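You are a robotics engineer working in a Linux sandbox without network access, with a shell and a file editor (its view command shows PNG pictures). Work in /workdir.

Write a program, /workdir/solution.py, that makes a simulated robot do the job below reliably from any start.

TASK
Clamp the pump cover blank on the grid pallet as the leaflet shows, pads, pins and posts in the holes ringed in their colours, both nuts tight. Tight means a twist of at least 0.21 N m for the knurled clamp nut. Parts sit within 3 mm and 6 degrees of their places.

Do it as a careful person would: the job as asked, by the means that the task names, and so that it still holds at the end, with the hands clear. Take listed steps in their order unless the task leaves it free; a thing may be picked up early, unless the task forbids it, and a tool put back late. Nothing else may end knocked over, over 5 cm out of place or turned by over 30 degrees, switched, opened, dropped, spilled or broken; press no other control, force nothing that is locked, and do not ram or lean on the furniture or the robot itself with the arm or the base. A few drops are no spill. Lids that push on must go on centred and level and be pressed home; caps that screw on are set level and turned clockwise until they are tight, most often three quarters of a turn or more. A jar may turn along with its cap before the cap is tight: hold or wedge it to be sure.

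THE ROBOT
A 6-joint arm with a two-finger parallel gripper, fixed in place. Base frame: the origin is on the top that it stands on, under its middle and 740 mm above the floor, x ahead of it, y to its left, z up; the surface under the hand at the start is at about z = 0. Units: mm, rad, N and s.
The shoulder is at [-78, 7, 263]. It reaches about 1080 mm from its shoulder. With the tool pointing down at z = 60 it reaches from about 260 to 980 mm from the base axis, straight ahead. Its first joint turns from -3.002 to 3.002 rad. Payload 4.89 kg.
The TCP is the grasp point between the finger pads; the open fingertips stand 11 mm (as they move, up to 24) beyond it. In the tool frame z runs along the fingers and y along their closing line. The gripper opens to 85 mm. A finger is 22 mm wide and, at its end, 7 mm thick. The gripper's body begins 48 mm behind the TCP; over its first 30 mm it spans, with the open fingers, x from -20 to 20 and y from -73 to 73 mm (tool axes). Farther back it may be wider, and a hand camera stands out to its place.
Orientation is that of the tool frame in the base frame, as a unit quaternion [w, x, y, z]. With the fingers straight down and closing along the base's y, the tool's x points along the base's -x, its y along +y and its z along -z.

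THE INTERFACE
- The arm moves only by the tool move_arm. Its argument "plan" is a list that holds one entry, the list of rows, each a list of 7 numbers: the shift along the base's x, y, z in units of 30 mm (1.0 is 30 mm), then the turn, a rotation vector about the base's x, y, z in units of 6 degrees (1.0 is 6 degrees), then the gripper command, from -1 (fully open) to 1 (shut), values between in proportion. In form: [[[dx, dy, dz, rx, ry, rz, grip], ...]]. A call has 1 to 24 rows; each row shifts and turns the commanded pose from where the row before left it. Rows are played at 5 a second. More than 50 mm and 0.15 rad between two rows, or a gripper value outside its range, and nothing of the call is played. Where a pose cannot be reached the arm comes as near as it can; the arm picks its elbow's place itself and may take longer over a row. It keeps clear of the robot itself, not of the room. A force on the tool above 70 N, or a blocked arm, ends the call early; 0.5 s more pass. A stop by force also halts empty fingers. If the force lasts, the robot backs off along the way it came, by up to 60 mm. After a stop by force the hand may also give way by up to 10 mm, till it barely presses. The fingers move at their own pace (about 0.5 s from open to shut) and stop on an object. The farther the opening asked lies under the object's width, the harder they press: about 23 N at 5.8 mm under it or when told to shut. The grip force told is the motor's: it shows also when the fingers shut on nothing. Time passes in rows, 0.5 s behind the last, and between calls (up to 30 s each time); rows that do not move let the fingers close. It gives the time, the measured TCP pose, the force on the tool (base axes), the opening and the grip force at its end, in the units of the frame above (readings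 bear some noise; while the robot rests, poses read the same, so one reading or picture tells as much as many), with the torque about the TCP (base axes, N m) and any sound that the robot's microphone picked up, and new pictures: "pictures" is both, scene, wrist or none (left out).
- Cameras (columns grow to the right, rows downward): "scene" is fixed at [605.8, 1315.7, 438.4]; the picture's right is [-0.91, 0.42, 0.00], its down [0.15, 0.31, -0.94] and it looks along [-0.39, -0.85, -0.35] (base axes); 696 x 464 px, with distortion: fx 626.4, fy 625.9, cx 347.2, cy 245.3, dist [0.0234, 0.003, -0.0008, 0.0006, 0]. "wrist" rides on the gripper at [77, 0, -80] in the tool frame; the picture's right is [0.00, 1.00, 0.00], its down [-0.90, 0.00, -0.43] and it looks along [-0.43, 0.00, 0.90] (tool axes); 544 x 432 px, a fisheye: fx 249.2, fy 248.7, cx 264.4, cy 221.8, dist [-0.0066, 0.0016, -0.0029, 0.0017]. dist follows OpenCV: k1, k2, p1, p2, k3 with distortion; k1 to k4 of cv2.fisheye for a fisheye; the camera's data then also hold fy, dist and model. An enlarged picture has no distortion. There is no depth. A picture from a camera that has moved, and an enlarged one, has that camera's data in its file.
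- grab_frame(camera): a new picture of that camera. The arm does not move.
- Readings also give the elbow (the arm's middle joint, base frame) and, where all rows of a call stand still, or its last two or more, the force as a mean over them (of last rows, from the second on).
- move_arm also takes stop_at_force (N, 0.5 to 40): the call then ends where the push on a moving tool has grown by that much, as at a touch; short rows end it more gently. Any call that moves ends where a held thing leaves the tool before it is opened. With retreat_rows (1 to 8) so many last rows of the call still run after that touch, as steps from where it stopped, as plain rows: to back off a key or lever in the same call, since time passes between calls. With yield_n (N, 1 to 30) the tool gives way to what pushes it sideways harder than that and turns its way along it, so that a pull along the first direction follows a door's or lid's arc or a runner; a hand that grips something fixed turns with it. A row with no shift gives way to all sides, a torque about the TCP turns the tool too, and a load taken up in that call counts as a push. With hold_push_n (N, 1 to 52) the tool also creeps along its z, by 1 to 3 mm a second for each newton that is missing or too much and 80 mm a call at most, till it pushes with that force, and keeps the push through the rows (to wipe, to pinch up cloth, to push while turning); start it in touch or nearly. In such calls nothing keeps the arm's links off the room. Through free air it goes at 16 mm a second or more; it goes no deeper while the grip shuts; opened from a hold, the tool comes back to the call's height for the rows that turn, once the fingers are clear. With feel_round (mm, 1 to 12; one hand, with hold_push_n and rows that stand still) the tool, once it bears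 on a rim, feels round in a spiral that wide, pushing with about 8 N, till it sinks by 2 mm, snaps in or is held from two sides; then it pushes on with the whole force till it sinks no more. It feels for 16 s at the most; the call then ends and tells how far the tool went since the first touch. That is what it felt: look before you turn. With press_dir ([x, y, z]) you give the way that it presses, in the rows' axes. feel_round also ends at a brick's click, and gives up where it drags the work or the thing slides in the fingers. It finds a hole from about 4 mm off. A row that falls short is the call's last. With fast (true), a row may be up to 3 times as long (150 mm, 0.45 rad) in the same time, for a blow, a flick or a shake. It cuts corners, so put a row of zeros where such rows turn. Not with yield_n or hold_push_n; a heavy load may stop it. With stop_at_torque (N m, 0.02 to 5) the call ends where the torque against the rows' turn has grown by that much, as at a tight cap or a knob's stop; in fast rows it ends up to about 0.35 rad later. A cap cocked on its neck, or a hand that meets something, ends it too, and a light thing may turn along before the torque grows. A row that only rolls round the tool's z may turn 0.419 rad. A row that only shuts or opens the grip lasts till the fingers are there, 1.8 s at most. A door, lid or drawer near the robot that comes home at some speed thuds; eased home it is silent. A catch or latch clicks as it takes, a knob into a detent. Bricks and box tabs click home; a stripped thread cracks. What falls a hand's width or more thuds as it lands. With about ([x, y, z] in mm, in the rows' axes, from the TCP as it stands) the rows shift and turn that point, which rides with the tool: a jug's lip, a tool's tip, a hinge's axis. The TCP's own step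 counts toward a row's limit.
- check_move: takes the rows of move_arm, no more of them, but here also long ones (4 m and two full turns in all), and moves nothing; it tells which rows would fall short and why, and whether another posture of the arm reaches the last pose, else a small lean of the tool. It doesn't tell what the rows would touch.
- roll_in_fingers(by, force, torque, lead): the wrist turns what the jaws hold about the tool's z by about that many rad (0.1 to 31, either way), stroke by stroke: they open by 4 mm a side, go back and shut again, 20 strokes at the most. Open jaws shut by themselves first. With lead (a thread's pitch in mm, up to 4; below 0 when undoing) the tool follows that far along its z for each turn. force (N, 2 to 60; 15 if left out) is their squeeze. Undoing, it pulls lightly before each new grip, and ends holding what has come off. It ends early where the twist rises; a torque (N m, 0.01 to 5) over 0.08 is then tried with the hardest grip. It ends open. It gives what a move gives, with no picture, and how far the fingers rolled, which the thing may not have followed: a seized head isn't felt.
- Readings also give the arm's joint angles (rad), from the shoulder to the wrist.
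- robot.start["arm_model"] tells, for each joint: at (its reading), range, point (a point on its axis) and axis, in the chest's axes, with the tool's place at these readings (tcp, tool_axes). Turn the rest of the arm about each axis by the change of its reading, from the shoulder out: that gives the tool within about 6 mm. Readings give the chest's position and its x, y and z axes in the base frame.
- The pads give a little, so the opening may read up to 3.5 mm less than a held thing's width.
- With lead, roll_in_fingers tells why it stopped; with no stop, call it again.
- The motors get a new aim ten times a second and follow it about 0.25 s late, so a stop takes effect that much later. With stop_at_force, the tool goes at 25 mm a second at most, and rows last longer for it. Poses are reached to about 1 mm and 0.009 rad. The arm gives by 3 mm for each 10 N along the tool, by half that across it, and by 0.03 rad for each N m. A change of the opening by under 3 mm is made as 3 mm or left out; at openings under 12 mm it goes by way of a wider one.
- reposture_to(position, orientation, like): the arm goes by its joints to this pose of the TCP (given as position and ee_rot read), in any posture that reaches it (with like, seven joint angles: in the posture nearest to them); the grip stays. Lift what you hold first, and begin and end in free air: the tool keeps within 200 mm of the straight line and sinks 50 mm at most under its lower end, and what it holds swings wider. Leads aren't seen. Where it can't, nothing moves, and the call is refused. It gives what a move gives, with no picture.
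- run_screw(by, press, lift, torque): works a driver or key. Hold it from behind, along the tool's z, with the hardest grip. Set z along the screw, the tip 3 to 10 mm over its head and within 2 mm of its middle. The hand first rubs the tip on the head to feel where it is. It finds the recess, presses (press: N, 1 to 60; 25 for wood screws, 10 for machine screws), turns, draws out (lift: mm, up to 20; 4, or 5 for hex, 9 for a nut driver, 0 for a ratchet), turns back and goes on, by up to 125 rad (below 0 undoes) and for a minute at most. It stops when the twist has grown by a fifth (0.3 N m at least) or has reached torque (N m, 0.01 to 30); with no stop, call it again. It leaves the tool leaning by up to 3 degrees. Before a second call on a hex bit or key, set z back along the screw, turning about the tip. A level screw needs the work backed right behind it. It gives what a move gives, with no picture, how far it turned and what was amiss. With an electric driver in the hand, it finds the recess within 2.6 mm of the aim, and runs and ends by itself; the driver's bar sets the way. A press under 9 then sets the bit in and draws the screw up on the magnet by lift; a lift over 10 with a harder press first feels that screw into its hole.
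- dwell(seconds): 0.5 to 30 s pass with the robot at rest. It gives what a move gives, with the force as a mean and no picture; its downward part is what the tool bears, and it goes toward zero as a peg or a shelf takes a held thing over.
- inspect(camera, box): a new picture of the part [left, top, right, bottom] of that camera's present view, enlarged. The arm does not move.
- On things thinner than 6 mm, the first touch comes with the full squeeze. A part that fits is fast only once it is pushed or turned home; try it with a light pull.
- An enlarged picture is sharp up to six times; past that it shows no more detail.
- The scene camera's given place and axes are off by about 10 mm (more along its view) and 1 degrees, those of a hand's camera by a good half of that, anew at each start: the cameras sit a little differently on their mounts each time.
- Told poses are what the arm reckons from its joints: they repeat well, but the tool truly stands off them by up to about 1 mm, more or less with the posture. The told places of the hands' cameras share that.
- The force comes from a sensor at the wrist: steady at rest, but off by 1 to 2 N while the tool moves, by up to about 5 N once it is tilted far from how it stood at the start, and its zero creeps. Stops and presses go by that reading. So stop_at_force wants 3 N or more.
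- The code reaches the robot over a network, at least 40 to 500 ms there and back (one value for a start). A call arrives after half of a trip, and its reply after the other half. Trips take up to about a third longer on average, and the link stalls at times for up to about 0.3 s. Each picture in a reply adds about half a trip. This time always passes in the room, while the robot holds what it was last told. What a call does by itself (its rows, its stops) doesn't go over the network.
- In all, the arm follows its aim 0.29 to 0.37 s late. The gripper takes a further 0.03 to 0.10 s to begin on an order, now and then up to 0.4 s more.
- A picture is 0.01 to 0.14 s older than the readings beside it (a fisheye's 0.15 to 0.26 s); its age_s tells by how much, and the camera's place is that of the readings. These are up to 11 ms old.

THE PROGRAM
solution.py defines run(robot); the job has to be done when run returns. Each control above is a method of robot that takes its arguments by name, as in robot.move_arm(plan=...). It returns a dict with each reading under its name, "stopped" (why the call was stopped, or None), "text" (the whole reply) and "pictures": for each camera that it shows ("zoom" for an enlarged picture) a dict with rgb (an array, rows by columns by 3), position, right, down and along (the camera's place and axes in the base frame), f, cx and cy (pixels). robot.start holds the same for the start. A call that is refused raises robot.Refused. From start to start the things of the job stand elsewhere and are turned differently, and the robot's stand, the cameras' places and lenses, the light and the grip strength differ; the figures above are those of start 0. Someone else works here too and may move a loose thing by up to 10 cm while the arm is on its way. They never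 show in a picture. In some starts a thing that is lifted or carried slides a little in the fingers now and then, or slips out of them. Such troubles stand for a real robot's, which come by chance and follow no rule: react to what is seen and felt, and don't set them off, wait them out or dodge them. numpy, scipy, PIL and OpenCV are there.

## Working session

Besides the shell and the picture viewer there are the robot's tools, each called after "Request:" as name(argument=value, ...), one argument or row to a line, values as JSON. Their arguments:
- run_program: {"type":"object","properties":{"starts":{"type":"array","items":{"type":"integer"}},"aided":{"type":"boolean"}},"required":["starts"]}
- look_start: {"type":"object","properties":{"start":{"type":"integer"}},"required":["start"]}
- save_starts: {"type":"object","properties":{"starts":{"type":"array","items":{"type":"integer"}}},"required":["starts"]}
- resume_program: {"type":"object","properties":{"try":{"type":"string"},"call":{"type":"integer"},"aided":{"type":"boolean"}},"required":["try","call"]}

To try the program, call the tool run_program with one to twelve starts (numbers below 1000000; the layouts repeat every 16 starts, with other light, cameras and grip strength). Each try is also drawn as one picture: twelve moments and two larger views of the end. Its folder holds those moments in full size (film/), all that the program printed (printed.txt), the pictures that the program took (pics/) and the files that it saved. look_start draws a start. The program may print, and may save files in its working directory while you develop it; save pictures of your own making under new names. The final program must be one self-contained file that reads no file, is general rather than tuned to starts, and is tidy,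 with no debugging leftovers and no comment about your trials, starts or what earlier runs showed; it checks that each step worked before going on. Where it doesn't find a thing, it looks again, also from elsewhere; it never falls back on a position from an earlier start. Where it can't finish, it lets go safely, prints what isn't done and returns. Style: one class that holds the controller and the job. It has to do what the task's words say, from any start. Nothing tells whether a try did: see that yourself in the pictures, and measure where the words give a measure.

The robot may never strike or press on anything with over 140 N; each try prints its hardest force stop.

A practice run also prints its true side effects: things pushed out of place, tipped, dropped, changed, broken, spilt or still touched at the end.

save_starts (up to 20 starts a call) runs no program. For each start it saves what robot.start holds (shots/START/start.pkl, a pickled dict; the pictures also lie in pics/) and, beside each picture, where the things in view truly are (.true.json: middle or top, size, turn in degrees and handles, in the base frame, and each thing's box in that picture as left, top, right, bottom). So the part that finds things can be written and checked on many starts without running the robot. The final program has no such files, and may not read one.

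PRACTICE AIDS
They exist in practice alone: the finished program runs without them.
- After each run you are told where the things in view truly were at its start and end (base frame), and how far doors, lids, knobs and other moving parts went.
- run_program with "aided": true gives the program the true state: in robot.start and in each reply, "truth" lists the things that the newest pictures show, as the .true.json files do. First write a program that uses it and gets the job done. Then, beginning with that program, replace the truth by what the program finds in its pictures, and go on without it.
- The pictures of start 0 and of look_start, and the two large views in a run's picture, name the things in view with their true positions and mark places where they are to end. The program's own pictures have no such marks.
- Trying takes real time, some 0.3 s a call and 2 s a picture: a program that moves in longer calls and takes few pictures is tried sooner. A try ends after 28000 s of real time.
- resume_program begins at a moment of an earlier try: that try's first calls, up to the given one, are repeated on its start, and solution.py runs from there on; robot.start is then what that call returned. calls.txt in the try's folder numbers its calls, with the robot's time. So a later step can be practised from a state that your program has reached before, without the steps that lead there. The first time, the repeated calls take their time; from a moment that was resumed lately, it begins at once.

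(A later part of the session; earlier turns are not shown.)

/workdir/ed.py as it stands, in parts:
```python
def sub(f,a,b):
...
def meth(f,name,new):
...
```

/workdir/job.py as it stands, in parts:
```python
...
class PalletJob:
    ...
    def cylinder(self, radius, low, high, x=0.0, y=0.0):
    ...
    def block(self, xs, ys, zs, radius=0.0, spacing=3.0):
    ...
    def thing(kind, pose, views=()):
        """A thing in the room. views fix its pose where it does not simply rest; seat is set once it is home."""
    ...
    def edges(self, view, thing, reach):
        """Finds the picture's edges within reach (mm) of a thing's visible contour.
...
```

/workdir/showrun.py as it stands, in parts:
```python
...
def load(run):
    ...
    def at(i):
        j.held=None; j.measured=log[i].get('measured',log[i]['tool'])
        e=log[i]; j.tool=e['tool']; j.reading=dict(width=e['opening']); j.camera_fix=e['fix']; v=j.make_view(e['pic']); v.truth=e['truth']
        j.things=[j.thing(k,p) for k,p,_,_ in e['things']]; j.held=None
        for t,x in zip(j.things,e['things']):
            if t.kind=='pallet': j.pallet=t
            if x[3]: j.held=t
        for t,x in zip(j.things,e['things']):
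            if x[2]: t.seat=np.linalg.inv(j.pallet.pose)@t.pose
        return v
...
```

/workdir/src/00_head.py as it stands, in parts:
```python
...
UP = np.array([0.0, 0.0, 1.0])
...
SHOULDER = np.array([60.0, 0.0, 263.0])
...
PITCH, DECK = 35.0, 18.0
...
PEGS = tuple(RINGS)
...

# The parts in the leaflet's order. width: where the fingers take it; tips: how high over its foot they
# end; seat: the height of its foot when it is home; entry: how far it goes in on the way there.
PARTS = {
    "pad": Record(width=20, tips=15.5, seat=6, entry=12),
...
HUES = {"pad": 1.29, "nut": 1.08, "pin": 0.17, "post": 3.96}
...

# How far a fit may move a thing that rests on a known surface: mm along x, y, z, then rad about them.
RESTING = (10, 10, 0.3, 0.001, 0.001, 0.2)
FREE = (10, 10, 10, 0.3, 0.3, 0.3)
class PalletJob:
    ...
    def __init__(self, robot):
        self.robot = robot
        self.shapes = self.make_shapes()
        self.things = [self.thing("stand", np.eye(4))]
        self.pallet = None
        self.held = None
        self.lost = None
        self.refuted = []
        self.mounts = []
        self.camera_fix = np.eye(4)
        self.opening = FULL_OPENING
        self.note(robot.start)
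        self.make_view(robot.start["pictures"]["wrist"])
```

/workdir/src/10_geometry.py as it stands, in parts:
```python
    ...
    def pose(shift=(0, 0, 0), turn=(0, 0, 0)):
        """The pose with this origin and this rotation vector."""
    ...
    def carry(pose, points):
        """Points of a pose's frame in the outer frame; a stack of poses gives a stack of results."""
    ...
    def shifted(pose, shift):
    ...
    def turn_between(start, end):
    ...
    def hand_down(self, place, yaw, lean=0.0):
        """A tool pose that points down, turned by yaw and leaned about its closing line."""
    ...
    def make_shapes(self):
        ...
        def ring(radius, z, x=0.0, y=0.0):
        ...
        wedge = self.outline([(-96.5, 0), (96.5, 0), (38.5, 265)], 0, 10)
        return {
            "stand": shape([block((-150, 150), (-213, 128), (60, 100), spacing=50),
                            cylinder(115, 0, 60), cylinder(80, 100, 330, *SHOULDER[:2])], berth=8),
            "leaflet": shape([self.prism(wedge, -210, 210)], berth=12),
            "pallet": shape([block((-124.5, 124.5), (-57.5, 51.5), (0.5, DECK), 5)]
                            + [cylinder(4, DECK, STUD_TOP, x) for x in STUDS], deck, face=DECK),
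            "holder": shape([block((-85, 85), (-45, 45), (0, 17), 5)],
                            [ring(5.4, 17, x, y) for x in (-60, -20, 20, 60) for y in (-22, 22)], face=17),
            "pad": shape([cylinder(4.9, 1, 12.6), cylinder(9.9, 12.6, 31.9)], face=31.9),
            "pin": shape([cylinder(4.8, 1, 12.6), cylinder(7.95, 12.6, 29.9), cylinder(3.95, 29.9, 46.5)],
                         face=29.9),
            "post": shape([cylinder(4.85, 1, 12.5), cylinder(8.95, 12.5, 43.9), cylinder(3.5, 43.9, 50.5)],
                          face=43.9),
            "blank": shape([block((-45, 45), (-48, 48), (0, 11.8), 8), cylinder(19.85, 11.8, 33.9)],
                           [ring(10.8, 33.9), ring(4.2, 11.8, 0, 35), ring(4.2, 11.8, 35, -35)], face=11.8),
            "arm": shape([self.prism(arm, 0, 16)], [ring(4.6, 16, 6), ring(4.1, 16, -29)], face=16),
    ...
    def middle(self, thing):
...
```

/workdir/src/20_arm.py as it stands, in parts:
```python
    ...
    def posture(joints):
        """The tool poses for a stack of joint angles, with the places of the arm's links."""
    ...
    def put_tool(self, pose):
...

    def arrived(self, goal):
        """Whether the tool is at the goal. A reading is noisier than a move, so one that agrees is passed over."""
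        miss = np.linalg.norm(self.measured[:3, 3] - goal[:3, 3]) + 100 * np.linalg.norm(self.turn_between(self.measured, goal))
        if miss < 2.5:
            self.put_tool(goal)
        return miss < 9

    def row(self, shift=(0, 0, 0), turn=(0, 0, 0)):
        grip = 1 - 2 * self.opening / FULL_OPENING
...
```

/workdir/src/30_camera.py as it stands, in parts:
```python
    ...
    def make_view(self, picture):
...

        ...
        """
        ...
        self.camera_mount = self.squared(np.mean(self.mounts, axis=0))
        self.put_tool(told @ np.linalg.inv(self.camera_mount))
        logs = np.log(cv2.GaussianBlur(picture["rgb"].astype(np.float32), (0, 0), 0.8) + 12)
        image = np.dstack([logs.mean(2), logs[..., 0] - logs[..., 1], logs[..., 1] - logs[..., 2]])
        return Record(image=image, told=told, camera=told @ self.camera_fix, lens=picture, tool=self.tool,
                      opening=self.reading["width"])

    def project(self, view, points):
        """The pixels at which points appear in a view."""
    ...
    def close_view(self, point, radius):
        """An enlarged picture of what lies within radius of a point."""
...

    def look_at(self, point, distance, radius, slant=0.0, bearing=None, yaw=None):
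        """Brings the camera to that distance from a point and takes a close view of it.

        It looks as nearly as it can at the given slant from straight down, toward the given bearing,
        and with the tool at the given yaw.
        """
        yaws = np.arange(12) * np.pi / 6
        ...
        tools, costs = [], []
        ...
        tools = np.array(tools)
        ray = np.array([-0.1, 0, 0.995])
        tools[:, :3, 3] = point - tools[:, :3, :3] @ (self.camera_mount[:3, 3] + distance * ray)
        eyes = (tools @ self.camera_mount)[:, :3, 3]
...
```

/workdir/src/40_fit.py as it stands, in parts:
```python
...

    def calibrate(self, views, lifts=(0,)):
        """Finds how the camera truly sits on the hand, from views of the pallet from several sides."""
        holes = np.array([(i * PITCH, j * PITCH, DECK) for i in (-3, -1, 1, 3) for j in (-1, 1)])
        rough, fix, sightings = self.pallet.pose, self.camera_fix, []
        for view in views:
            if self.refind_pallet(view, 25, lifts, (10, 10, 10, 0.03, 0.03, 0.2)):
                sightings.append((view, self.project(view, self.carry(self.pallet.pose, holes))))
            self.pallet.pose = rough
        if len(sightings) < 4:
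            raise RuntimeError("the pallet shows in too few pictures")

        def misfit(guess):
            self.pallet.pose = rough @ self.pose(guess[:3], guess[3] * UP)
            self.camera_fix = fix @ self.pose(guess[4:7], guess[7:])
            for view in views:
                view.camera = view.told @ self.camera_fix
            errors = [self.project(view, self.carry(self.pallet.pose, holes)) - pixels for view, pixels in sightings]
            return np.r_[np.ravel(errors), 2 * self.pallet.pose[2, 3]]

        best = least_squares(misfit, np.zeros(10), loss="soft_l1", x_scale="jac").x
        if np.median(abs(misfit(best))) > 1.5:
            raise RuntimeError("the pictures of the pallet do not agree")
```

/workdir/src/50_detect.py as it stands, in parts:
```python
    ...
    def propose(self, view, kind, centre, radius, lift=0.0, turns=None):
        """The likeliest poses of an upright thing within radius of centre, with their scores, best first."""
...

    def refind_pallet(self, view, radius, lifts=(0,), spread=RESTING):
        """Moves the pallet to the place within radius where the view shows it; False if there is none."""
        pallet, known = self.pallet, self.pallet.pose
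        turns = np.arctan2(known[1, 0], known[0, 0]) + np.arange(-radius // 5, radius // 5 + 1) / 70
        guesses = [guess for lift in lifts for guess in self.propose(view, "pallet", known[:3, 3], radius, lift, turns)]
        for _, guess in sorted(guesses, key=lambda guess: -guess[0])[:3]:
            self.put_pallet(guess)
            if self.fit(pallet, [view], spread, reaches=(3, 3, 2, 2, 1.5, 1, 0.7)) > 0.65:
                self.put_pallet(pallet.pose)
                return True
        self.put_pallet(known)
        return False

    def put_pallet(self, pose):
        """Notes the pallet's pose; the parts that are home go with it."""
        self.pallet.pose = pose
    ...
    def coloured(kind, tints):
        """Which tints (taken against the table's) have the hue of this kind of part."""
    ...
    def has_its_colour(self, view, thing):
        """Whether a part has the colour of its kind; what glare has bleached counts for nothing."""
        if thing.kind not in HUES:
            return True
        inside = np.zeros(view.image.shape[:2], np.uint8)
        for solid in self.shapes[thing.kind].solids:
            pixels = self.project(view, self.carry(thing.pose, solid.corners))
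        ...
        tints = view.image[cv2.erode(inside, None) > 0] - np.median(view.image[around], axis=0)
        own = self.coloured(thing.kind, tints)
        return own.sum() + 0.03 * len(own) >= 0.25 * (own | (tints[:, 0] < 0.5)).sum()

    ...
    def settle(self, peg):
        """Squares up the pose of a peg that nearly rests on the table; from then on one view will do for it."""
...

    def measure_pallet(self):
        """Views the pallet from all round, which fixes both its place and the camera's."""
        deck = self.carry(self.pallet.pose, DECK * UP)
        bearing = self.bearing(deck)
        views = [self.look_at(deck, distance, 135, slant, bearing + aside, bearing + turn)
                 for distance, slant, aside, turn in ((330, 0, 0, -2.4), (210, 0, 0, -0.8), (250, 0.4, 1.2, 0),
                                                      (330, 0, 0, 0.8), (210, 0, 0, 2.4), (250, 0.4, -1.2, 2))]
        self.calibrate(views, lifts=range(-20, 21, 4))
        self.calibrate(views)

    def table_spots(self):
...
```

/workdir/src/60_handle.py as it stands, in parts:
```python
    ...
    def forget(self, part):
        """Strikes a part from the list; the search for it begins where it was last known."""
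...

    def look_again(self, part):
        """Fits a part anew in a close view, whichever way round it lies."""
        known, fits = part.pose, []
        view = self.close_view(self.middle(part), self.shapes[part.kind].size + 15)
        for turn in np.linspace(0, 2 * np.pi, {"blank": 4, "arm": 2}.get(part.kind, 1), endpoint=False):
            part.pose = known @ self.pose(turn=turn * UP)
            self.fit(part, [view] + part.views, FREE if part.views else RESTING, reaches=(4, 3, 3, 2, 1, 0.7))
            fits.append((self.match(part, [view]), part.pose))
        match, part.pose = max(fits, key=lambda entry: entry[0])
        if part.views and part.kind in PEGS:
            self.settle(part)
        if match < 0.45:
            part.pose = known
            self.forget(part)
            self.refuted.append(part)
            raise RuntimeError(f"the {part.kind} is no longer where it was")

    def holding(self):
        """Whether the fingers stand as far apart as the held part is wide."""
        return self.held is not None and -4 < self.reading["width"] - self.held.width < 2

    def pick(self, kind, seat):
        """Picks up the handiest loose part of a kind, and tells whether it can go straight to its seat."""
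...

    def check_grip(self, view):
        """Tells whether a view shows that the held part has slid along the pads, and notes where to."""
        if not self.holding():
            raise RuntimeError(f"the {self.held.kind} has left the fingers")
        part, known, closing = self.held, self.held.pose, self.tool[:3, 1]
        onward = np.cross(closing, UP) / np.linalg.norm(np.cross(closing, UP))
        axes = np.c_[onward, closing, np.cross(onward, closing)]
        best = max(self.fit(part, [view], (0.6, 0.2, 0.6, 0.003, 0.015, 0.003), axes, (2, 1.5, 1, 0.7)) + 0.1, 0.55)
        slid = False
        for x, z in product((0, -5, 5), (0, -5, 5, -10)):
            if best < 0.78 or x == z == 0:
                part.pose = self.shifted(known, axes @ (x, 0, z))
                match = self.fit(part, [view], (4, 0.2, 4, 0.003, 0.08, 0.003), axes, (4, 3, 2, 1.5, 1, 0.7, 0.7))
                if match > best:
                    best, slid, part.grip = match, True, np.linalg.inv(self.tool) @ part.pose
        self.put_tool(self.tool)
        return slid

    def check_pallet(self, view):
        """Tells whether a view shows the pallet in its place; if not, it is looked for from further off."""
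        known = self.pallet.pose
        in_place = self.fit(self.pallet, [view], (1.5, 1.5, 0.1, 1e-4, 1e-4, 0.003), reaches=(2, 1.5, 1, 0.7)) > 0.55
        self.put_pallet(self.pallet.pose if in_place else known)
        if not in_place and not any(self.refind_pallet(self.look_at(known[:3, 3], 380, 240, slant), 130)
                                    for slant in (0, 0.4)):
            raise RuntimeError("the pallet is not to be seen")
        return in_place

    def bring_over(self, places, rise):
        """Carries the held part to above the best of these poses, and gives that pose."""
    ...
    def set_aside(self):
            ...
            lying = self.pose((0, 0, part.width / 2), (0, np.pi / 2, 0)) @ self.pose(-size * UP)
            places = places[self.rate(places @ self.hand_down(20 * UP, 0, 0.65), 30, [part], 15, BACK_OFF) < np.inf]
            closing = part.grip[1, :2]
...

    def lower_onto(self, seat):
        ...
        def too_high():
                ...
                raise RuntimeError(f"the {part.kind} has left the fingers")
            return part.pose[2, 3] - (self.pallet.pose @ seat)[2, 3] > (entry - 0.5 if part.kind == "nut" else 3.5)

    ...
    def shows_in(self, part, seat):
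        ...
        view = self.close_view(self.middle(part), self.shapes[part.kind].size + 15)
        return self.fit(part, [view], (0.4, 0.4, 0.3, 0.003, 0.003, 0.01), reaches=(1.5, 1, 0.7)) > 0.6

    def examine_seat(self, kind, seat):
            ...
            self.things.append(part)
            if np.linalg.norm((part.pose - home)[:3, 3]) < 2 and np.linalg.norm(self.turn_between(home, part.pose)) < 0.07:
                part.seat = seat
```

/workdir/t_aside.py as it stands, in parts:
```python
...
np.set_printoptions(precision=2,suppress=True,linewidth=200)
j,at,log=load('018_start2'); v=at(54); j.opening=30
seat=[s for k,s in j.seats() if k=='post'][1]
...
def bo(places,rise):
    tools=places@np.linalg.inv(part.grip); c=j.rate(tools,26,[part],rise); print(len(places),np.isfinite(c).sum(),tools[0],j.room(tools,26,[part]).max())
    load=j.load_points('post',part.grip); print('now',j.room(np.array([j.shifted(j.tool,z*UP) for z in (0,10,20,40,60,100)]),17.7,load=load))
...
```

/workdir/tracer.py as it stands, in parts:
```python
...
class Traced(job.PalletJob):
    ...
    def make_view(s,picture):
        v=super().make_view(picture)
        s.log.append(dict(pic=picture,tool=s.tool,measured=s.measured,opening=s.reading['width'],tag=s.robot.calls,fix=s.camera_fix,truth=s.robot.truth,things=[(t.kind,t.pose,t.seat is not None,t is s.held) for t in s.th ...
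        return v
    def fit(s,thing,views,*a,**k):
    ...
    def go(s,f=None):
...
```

View /workdir/t.png

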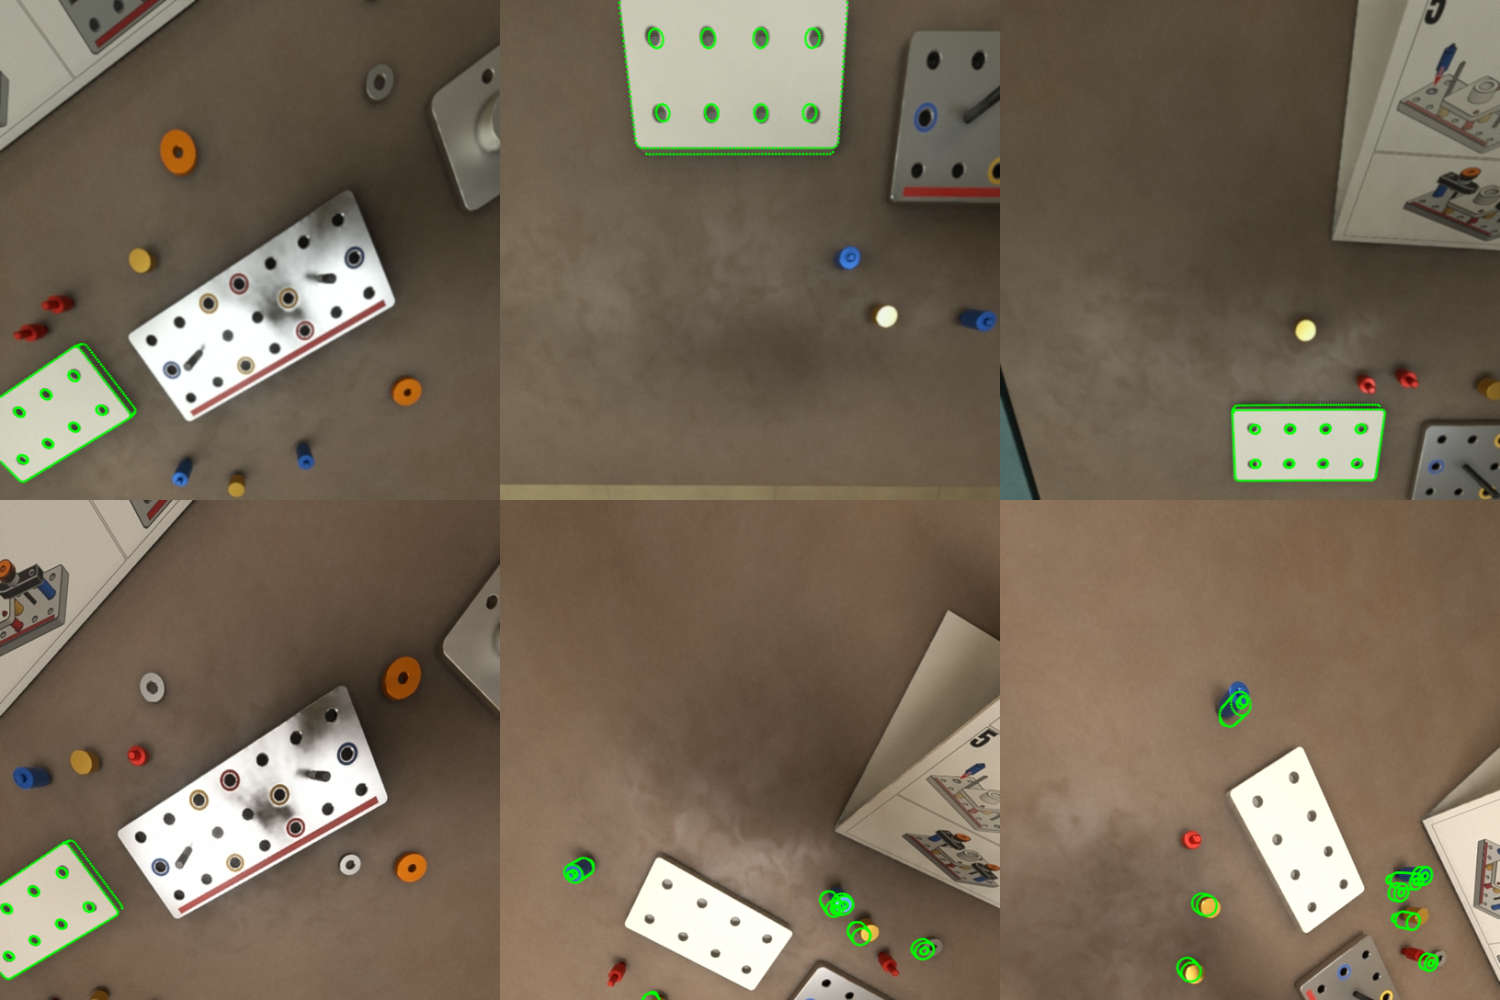

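```bash
cd /workdir && cat > t_hold.py <<'E'
from showrun import *
np.set_printoptions(precision=2,suppress=True,linewidth=200)
D=[]
for run in '018_start13','018_start2','018_start6','018_start5':
    j,at,log=load(run); p=[t[1] for t in log[-1]['things'] if t[0]=='holder'][0]; n=0
    for i in range(11,len(log)):
        v=at(i); j.things=[t for t in j.things if t.kind!='holder']; h=j.thing('holder',p); e=j.edges(v,h,1)
        if e and e.share>.75 and n<4: D.append((list(j.things),v,p)); n+=1
print(len(D)); j.held=None
def score(x):
    L,W,H,px,py,r,c=x; s=j.shapes['holder']
    s.solids=[j.block((-L,L),(-W,W),(0,H),c)]; s.marks=[j.cylinder(r,H,H,a*px,b*py) for a in(-1.5,-.5,.5,1.5) for b in(-1,1)]
    out=[]
    for th,v,p in D:
        j.things=th; out.append(j.fit(j.thing('holder',p),[v],job.RESTING,reaches=(2.5,1.2,.8)))
    return np.mean(out),np.min(out)
x=np.array([85,45,17,40,22,5.4,5.]); best=score(x); print(best)
for step in 1,.5,.25:
  for rep in range(2):
    for k in range(7):
        for d in step,-step:
            y=x.copy(); y[k]+=d; s=score(y)
            if s[0]>best[0]: best,x=s,y; break
  print(x,best)
E
time python3 t_hold.py; grep -n "blank" runs/018_start5/trace.txt | cut -c1-170 | head -14
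```

```text
5:[  29     56s   46r]   add blank [ 174.86 -711.     16.95] err [-1.14 -1.   -0.05] tilt 0
73:[ 163    350s  286r] mount blank 
74:[ 168    359s  293r]   fit blank pic36 m=0.78 moved [0.85 0.3  0.07] [-0.   -0.01 -0.05] err [-0.29 -0.7   0.02] tilt 0
75:[ 168    359s  293r]   fit blank pic36 m=0.34 moved [0.69 0.4  0.  ] [-0.   -0.   -0.25] err [-0.44 -0.6  -0.05] tilt 0
76:[ 168    359s  293r]   fit blank pic36 m=0.54 moved [0.84 0.3  0.06] [-0.   -0.01 -0.04] err [-0.3  -0.7   0.01] tilt 0
77:[ 168    359s  293r]   fit blank pic36 m=0.35 moved [0.7  0.39 0.  ] [-0.   -0.    0.36] err [-0.44 -0.61 -0.05] tilt 0
83:[ 181    388s  325r]   fit blank pic38 m=0.34 moved [ 0.06 -0.31 -0.01] [-0.01 -0.01 -0.04] err [ 0.95 -0.47  0.17] tilt 0
84:[ 181    388s  325r]   !! mount RuntimeError('the blank does not show in its seat')
85:[ 181    388s  325r] recover blank 
86:[ 181    388s  325r]   examine_seat blank 
88:[ 193    404s  339r]     fit blank pic42 m=0.70 moved [-1.02 -0.55 -0.51] [-0.25 -0.09 -0.19] err [-0.16 -0.56 -0.33] tilt 0
89:[ 193    404s  339r]     fit blank pic42 m=0.67 moved [-1.15 -0.33 -3.7 ] [ 0.16  0.32 -0.2 ] err [-0.17 -0.46  0.48] tilt 0
90:[ 193    404s  340r]     fit blank pic42 m=0.48 moved [-0.95  0.24 -4.17] [1.6  0.55 0.01] err [ 0.1  -0.32  4.01] tilt 0
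91:[ 193    404s  340r]     fit blank pic42 m=0.32 moved [-1.09  0.14 -2.18] [ 0.93  1.21 -0.06] err [ 0.15 -0.21 10.  ] tilt 0Traceback (most recent call last):
  File "/workdir/t_hold.py", line 5, in <module>
    j,at,log=load(run); p=[t[1] for t in log[-1]['things'] if t[0]=='holder'][0]; n=0
                          ~~~~~~~~~~~~~~~~~~~~~~~~~~~~~~~~~~~~~~~~~~~~~~~~~~~^^^
IndexError: list index out of range

real	0m1.613s
user	0m1.576s
sys	0m0.225s
```

```bash
cd /workdir && sed -i "s/p=\[t\[1\] for t in log\[-1\]\['things'\] if t\[0\]=='holder'\]\[0\]/p=([t[1] for t in log[-1]['things'] if t[0]=='holder']+[P((760,-150,0))])[0]/" t_hold.py && time python3 t_hold.py
```

```text
14
(np.float64(0.5754205312166406), np.float64(0.4275913010060053))
[85.  45.  18.  42.  23.   5.4  6. ] (np.float64(0.8050979517624872), np.float64(0.5208980237373705))
[85.  45.  17.  42.  23.   5.4  5. ] (np.float64(0.8099803915244712), np.float64(0.4946568144076155))
[85.25 45.25 16.75 42.   23.    5.15  5.25] (np.float64(0.8223661527873561), np.float64(0.610520703111078))
real	0m34.376s
user	0m34.330s
sys	0m0.232s
```

```bash
cd /workdir && sed -n '/mount blank/,$p' runs/018_start1/trace.txt | grep -v "fit blank" | cut -c1-150 | head -48
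```

```text
[ 528   1035s  858r] mount blank 
[ 536   1054s  867r]   touch False left [0. 0. 0.] F [0.3, 0.5, -0.1] w 52.4 
[ 537   1056s  869r]   shut w 38.7 lean 12.0 at [ 200.9 -207.6   39.4]
[ 541   1062s  876r]   grip [0. 0. 0.] [0. 0. 0.] err [ 0.61  0.31 -1.14] tilt 0
[ 541   1062s  876r]   fit pallet pic102 m=0.75 moved [-0.57 -0.33  0.01] [0.   0.   0.03] err [ 0.38 -1.44  0.29] tilt 0
[ 543   1069s  882r]   touch True left [-0.29 -0.31  4.91] F [-0.3, -0.1, -3.2] w 38.7 
[ 547   1074s  887r]   !! mount RuntimeError('the blank does not show in its seat')
[ 547   1074s  887r] recover blank 
[ 547   1074s  887r]   examine_seat blank 
[ 550   1077s  889r]     fit pallet pic104 m=0.66 moved [ 0.38  1.03 -0.  ] [ 0.    0.   -0.02] err [ 0.76 -0.41  0.29] tilt 0
[ 559   1086s  897r]   search  
[ 559   1086s  897r] mount post 
[ 564   1094s  902r]   fit post pic108 m=0.28 moved [0.03 1.53 0.01] [-0.  0.  0.] err [ 2.37 -1.84 -0.25] tilt 0
[ 564   1094s  902r]   !! look_again RuntimeError('the post is no longer where it was')
[ 564   1094s  902r] recover post 
[ 564   1094s  902r]   search  
[ 567   1098s  907r]     examine post 
[ 582   1130s  932r]     add post [612.71 -67.4   25.74] err [ 0.71  4.6  -0.26] tilt 0
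[ 582   1130s  932r] mount post 
[ 587   1142s  938r]   fit post pic115 m=0.22 moved [-0.35  0.18  0.  ] [-0. -0. -0.] err [ 0.36  4.78 -0.26] tilt 0
[ 587   1142s  938r]   !! look_again RuntimeError('the post is no longer where it was')
[ 587   1142s  938r] recover post 
[ 587   1142s  938r]   search  
[ 590   1146s  944r]     examine post 
[ 632   1242s 1024r]     refused way to [-33.93 239.45 300.69]
[ 633   1242s 1025r]     refused way to [-33.93 239.45 300.69]
[ 634   1242s 1025r]     refused way to [-38.08 222.4  307.81]
[ 635   1242s 1025r]     refused way to [-38.08 222.4  307.81]
[ 636   1242s 1026r]     refused way to [-21.29 251.62 293.56]
[ 637   1242s 1026r]     refused way to [-21.29 251.62 293.56]
[ 646   1271s 1042r]     add post [611.8  -71.69  25.74] err [-0.2   0.31 -0.26] tilt 0
[ 646   1271s 1042r] mount post 
[ 651   1282s 1048r]   fit post pic132 m=0.89 moved [ 1.29 -0.57 -0.04] [ 0.    0.01 -0.  ] err [ 1.09 -0.26 -0.3 ] tilt 0
[ 653   1288s 1050r]   touch False left [0. 0. 0.] F [0.2, 1.0, -0.2] w 30.4 
[ 654   1290s 1051r]   shut w 18.0 lean 0.0 at [612.8 -72.4  47.8]
[ 658   1295s 1056r]   grip [0. 0. 0.] [0. 0. 0.] err [ 0.71 -0.54  0.39] tilt 0
[ 658   1295s 1056r]   fit pallet pic133 m=0.73 moved [0.36 0.68 0.  ] [0. 0. 0.] err [1.12 0.27 0.3 ] tilt 0
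[ 660   1300s 1059r]   touch True left [-0.15  1.14 15.95] F [-1.6, 1.5, -0.9] w 18.0 e
[ 661   1308s 1071r]   feel [-2.  -0.4 -9.5] stopped in row 5: it sank and bears again, or is held from two sides; the commanded pose is now the measu
[ 665   1314s 1074r]   fit post pic134 m=0.83 moved [ 0.04  0.44 -0.02] [ 0.01  0.02 -0.  ] err [ 1.1  -1.21 -0.23] tilt 0
[ 665   1314s 1074r] mount post 
[ 670   1322s 1078r]   fit post pic135 m=0.47 moved [-0.85  0.26  0.05] [-0.  0.  0.] err [ 2.71  0.2  -0.21] tilt 0
[ 672   1328s 1080r]   touch False left [0. 0. 0.] F [-0.5, 0.4, -0.8] w 30.4 
[ 673   1330s 1082r]   shut w 18.0 lean 0.0 at [481.9 -19.5  48. ]
[ 677   1335s 1086r]   grip [0. 0. 0.] [0. 0. 0.] err [ 3.08 -0.75  0.64] tilt 0
[ 677   1335s 1086r]   fit pallet pic136 m=0.34 moved [-0.57  0.28 -0.  ] [ 0.   -0.   -0.03] err [0.55 0.55 0.3 ] tilt 0
[ 680   1339s 1090r]   fit pallet pic137 m=0.63 moved [-0.34 -0.1   0.  ] [-0.    0.   -0.04] err [0.78 0.17 0.25] tilt 0
[ 680   1339s 1090r]   fit pallet pic137 m=0.38 moved [ 1.04 -0.86  0.  ] [-0.    0.   -0.08] err [35.16 -0.59  0.25] tilt 0
```

```bash
cd /workdir && python3 - <<'E'
from ed import *
sub('10_geometry.py','[ring(5.4, 17, x, y) for x in (-60, -20, 20, 60) for y in (-22, 22)]','[ring(5.2, 17, x, y) for x in (-63, -21, 21, 63) for y in (-23, 23)]')
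sub('00_head.py','''        self.camera_fix = np.eye(4)
''','''        self.camera_fix = np.eye(4)
        self.joint_errors = np.zeros(6)
''')
sub('00_head.py','''how high over its foot they
# end; seat: the height of its foot when it is home; entry: how far it goes in on the way there.''','''how high over its foot they
# end; seat: the height of its foot when it is home; entry: how far it goes in on the way there;
# slack: how far short of its seat it may seem to be when it is let go.''')
for k,s in dict(pad=6.5,pin=6.5,blank=5,post=6.5,arm=4,washer=6,nut=7.5).items():
    import re
    t=open('src/00_head.py').read(); t=re.sub(r'("%s": Record\(.*?entry=\d+)\)'%k,r'\1, slack=%g)'%s,t); open('src/00_head.py','w').write(t)
meth('20_arm.py','note','''
    def true_pose(self, reckoned):
        """Where the tool truly is when the arm reckons it at this pose."""
        joints = self.joints(reckoned[None])
        return reckoned if np.isnan(joints).any() else self.posture(joints + self.joint_errors).tools[0]

    def note(self, reading):
        """Takes over a reading of the robot."""
        w, x, y, z = reading["ee_rot"]
        self.reading = reading
        self.measured = self.pose(reading["position"], Rotation.from_quat([x, y, z, w]).as_rotvec())
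        self.put_tool(self.true_pose(self.measured))
        return reading
''')
meth('20_arm.py','arrived','''
    def arrived(self, goal):
        """Whether the tool is at the goal. A reading is noisier than a move, so one that agrees is passed over."""
        miss = np.linalg.norm((self.tool - goal)[:3, 3]) + 100 * np.linalg.norm(self.turn_between(self.tool, goal))
        if miss < 2.5:
            self.put_tool(goal)
        return miss < 9
''')
sub('30_camera.py','''        self.put_tool(told @ np.linalg.inv(self.camera_mount))
''','')
sub('30_camera.py','''        return Record(image=image, told=told, camera=told @ self.camera_fix, lens=picture, tool=self.tool,
                      opening=self.reading["width"])
''','''        view = Record(image=image, lens=picture, told=told, mount=self.camera_mount, opening=self.reading["width"])
        self.place_view(view)
        self.put_tool(view.tool)
        return view

    def place_view(self, view):
        """Works out where the tool and the camera truly stood for a view."""
        view.tool = self.true_pose(view.told @ np.linalg.inv(view.mount))
        view.camera = view.tool @ view.mount @ self.camera_fix
''')
sub('30_camera.py','slant=0.0, bearing=None, yaw=None):','slant=0.0, bearing=None, yaw=None, ray=(-0.1, 0, 1)):')
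sub('30_camera.py','''        and with the tool at the given yaw.
''','''        and with the tool at the given yaw. ray is the line of sight in the tool's axes.
''')
sub('30_camera.py','''        ray = np.array([-0.1, 0, 0.995])
        tools[:, :3, 3] = point - tools[:, :3, :3] @ (self.camera_mount[:3, 3] + distance * ray)''','''        sight = self.camera_mount[:3, 3] + distance * np.divide(ray, np.linalg.norm(ray))
        tools[:, :3, 3] = point - tools[:, :3, :3] @ sight''')
meth('40_fit.py','calibrate','''
    def calibrate(self, views, lifts=(0,)):
        """Finds how the camera truly sits on the hand and how far the joints read off, from views of the pallet."""
        holes = np.array([(i * PITCH, j * PITCH, DECK) for i in (-3, -1, 1, 3) for j in (-1, 1)])
        rough, fix, sightings = self.pallet.pose, self.camera_fix, []
        for view in views:
            if self.refind_pallet(view, 25, lifts, (10, 10, 10, 0.03, 0.03, 0.2)):
                sightings.append((view, self.project(view, self.carry(self.pallet.pose, holes))))
            self.pallet.pose = rough
        if len(sightings) < 5:
            raise RuntimeError("the pallet shows in too few pictures")
        probes = [self.hand_down(SHOULDER + (reach, 0, -230), 0) for reach in (350, 500, 650)]

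        def misfit(guess):
            self.pallet.pose = rough @ self.pose(guess[:3], guess[3] * UP)
            self.camera_fix = fix @ self.pose(guess[4:7], guess[7:10])
            self.joint_errors = np.r_[guess[10:], 0]
            for view in views:
                self.place_view(view)
            errors = [self.project(view, self.carry(self.pallet.pose, holes)) - pixels for view, pixels in sightings]
            strays = [(self.true_pose(probe) - probe)[:3, 3] for probe in probes]
            return np.r_[np.ravel(errors), 2 * self.pallet.pose[2, 3], 0.5 * np.ravel(strays), 150 * guess[10:]]

        best = least_squares(misfit, np.zeros(15), loss="soft_l1", x_scale="jac").x
        if np.median(abs(misfit(best))) > 1.5:
            raise RuntimeError("the pictures of the pallet do not agree")
''')
meth('50_detect.py','measure_pallet','''
    def measure_pallet(self):
        """Views the pallet from all round, which fixes both its place and the camera's."""
        deck = self.carry(self.pallet.pose, DECK * UP)
        bearing = self.bearing(deck)
        views = [self.look_at(deck, distance, 135, slant, bearing + aside, bearing + turn, (*ray, 1))
                 for distance, slant, aside, turn, ray in PALLET_VIEWS]
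        self.calibrate(views, lifts=range(-20, 21, 4))
        self.calibrate(views)
''')
sub('00_head.py','''# How far a fit may move''','''# How the pallet is viewed: distance, slant, side, the tool's yaw, and the line of sight in the tool's axes.
PALLET_VIEWS = (
    (330, 0, 0, -2.4, (-0.1, 0)), (220, 0, 0, -1.6, (-0.6, 0)), (250, 0.4, 3.1, -1.5, (-0.1, 0)),
    (220, 0, 0, -0.8, (-0.1, 0.45)), (330, 0, 0, 0, (-0.1, -0.4)), (250, 0.4, 1.2, 0, (-0.1, 0)),
    (250, 0.4, 0, 0.5, (-0.1, 0)), (200, 0, 0, 0.8, (-0.1, 0)), (330, 0, 0, 0.8, (-0.5, 0)),
    (330, 0, 0, 1.6, (-0.1, 0.4)), (250, 0.4, -1.2, 2, (-0.1, 0)), (220, 0, 0, 2.4, (-0.1, -0.45)),
)

# How far a fit may move''')
meth('50_detect.py','refind_pallet','''
    def refind_pallet(self, view, radius, lifts=(0,), spread=RESTING):
        """Moves the pallet to the place within radius where the view shows it; False if there is none."""
        pallet, known = self.pallet, self.pallet.pose
        turns = np.arctan2(known[1, 0], known[0, 0]) + np.arange(-radius // 5, radius // 5 + 1) / 70
        guesses = [guess for lift in lifts for guess in self.propose(view, "pallet", known[:3, 3], radius, lift, turns)]
        best, place = 0.55, known
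        for _, guess in sorted(guesses, key=lambda guess: -guess[0])[:3]:
            self.put_pallet(guess)
            match = self.fit(pallet, [view], spread, reaches=(3, 3, 2, 2, 1.5, 1, 0.7))
            if match > best:
                best, place = match, pallet.pose
        self.put_pallet(place)
        return place is not known
''')
sub('50_detect.py','''        if thing.kind not in HUES:
            return True
''','')
sub('50_detect.py','''        own = self.coloured(thing.kind, tints)
''','''        if thing.kind not in HUES:
            return not self.coloured("post", tints).sum() > 0.4 * len(tints) < self.coloured("pin", tints).sum()
        own = self.coloured(thing.kind, tints)
''')
sub('50_detect.py','''            return not self.coloured("post", tints).sum() > 0.4 * len(tints) < self.coloured("pin", tints).sum()
''','''            return all(self.coloured(kind, tints).sum() <= 0.5 * len(tints) for kind in PEGS)
''')
meth('60_handle.py','look_again','''
    def look_again(self, part):
        """Fits a part anew in a close view, whichever way round it lies."""
        known, best, place = part.pose, 0.0, part.pose
        view = self.close_view(self.middle(part), self.shapes[part.kind].size + 15)
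        turns = np.linspace(0, 2 * np.pi, {"blank": 4, "arm": 2}.get(part.kind, 1), endpoint=False)
        for (x, y), turn in product(product((0, -4, 4), repeat=2), turns):
            if best < 0.75 or x == y == 0:
                part.pose = self.shifted(known, (x, y, 0)) @ self.pose(turn=turn * UP)
                self.fit(part, [view] + part.views, FREE if part.views else RESTING, reaches=(4, 3, 3, 2, 1, 0.7))
                match = self.match(part, [view])
                if match > best:
                    best, place = match, part.pose
        if best < 0.5:
            part.pose = known
            self.forget(part)
            self.refuted.append(part)
            raise RuntimeError(f"the {part.kind} is no longer where it was")
        part.pose = place
        if part.views and part.kind in PEGS:
            self.settle(part)
''')
meth('60_handle.py','check_grip','''
    def check_grip(self, view):
        """Tells whether a view shows that the held part has slid along the pads, and notes where to.

        A picture tells too little of a small shift along the line of sight, so that does not count.
        """
        if not self.holding():
            raise RuntimeError(f"the {self.held.kind} has left the fingers")
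        part, known, closing = self.held, self.held.pose, self.tool[:3, 1]
        onward = np.cross(closing, UP) / np.linalg.norm(np.cross(closing, UP))
        axes = np.c_[onward, closing, np.cross(onward, closing)]
        corners = self.shapes[part.kind].corners
        sights = self.carry(known, corners) - view.camera[:3, 3]
        sights /= np.linalg.norm(sights, axis=1, keepdims=True)
        best = max(self.fit(part, [view], (0.6, 0.2, 0.6, 0.003, 0.015, 0.003), axes, (2, 1.5, 1, 0.7)) + 0.1, 0.5)
        place = known
        for x, z in product((0, -4, 4, -8, 8), (0, -5, -10)):
            if best < 0.78 or x == z == 0:
                part.pose = self.shifted(known, axes @ (x, 0, z))
                match = self.fit(part, [view], (3, 0.2, 2, 0.003, 0.06, 0.003), axes, (4, 3, 2, 1.5, 1, 0.7, 0.7))
                if match > best:
                    best, place = match, part.pose
        shifts = self.carry(place, corners) - self.carry(known, corners)
        slid = np.linalg.norm(np.cross(shifts, sights), axis=1).max() > 2
        if slid:
            part.grip = np.linalg.inv(self.tool) @ place
        self.put_tool(self.tool)
        return slid
''')
sub('60_handle.py','self.hand_down(20 * UP, 0, 0.65)','self.hand_down(30 * UP, 0, 0.65)')
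sub('60_handle.py','(entry - 0.5 if part.kind == "nut" else 3.5)','PARTS[part.kind].slack')
sub('60_handle.py','(0.4, 0.4, 0.3, 0.003, 0.003, 0.01), reaches=(1.5, 1, 0.7)) > 0.6','(1, 1, 0.5, 0.005, 0.005, 0.02), reaches=(2, 1.5, 1, 0.7)) > 0.55')
sub('60_handle.py','''            if np.linalg.norm((part.pose - home)[:3, 3]) < 2 and np.linalg.norm(self.turn_between(home, part.pose)) < 0.07:
                part.seat = seat''','''            miss, turn = (part.pose - home)[:3, 3], self.turn_between(home, part.pose)
            if abs(miss).max() < 3 and np.linalg.norm(turn) < 0.07:
                part.seat, part.pose = seat, home''')
E
./build.sh && sed -i 's/print(len(places),np.isfinite(c).sum(),tools\[0\],/print(len(places),np.isfinite(c).sum(),/' t_aside.py && python3 - <<'E'
import re
t=open('/workdir/tracer.py').read()
t=t.replace("fix=s.camera_fix,","fix=s.camera_fix,dq=s.joint_errors,")
open('/workdir/tracer.py','w').write(t)
t=open('/workdir/showrun.py').read()
t=t.replace("j.camera_fix=e['fix'];","j.camera_fix=e['fix']; j.joint_errors=e.get('dq',np.zeros(6));")
open('/workdir/showrun.py','w').write(t)
E
python3 t_aside.py; cat > solution.py <<'E'
import sys
sys.path.insert(0,'/workdir')
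import tracer
def run(robot):
    t=tracer.Traced(robot); t.go(t.survey)
E
```

```text
1356 job.py
[[  -0.22   -0.98   -0.    756.72]
 [  -0.98    0.22    0.   -274.98]
 [   0.      0.     -1.     38.99]
 [   0.      0.      0.      1.  ]] [[  0.   -0.    1.  -28.2]
 [ -0.   -1.   -0.    0. ]
 [  1.   -0.   -0.   18.1]
 [  0.    0.    0.    1. ]]
272 133 5.584300393769237
now [-2.73  6.1  16.02 30.   30.   30.  ]
```

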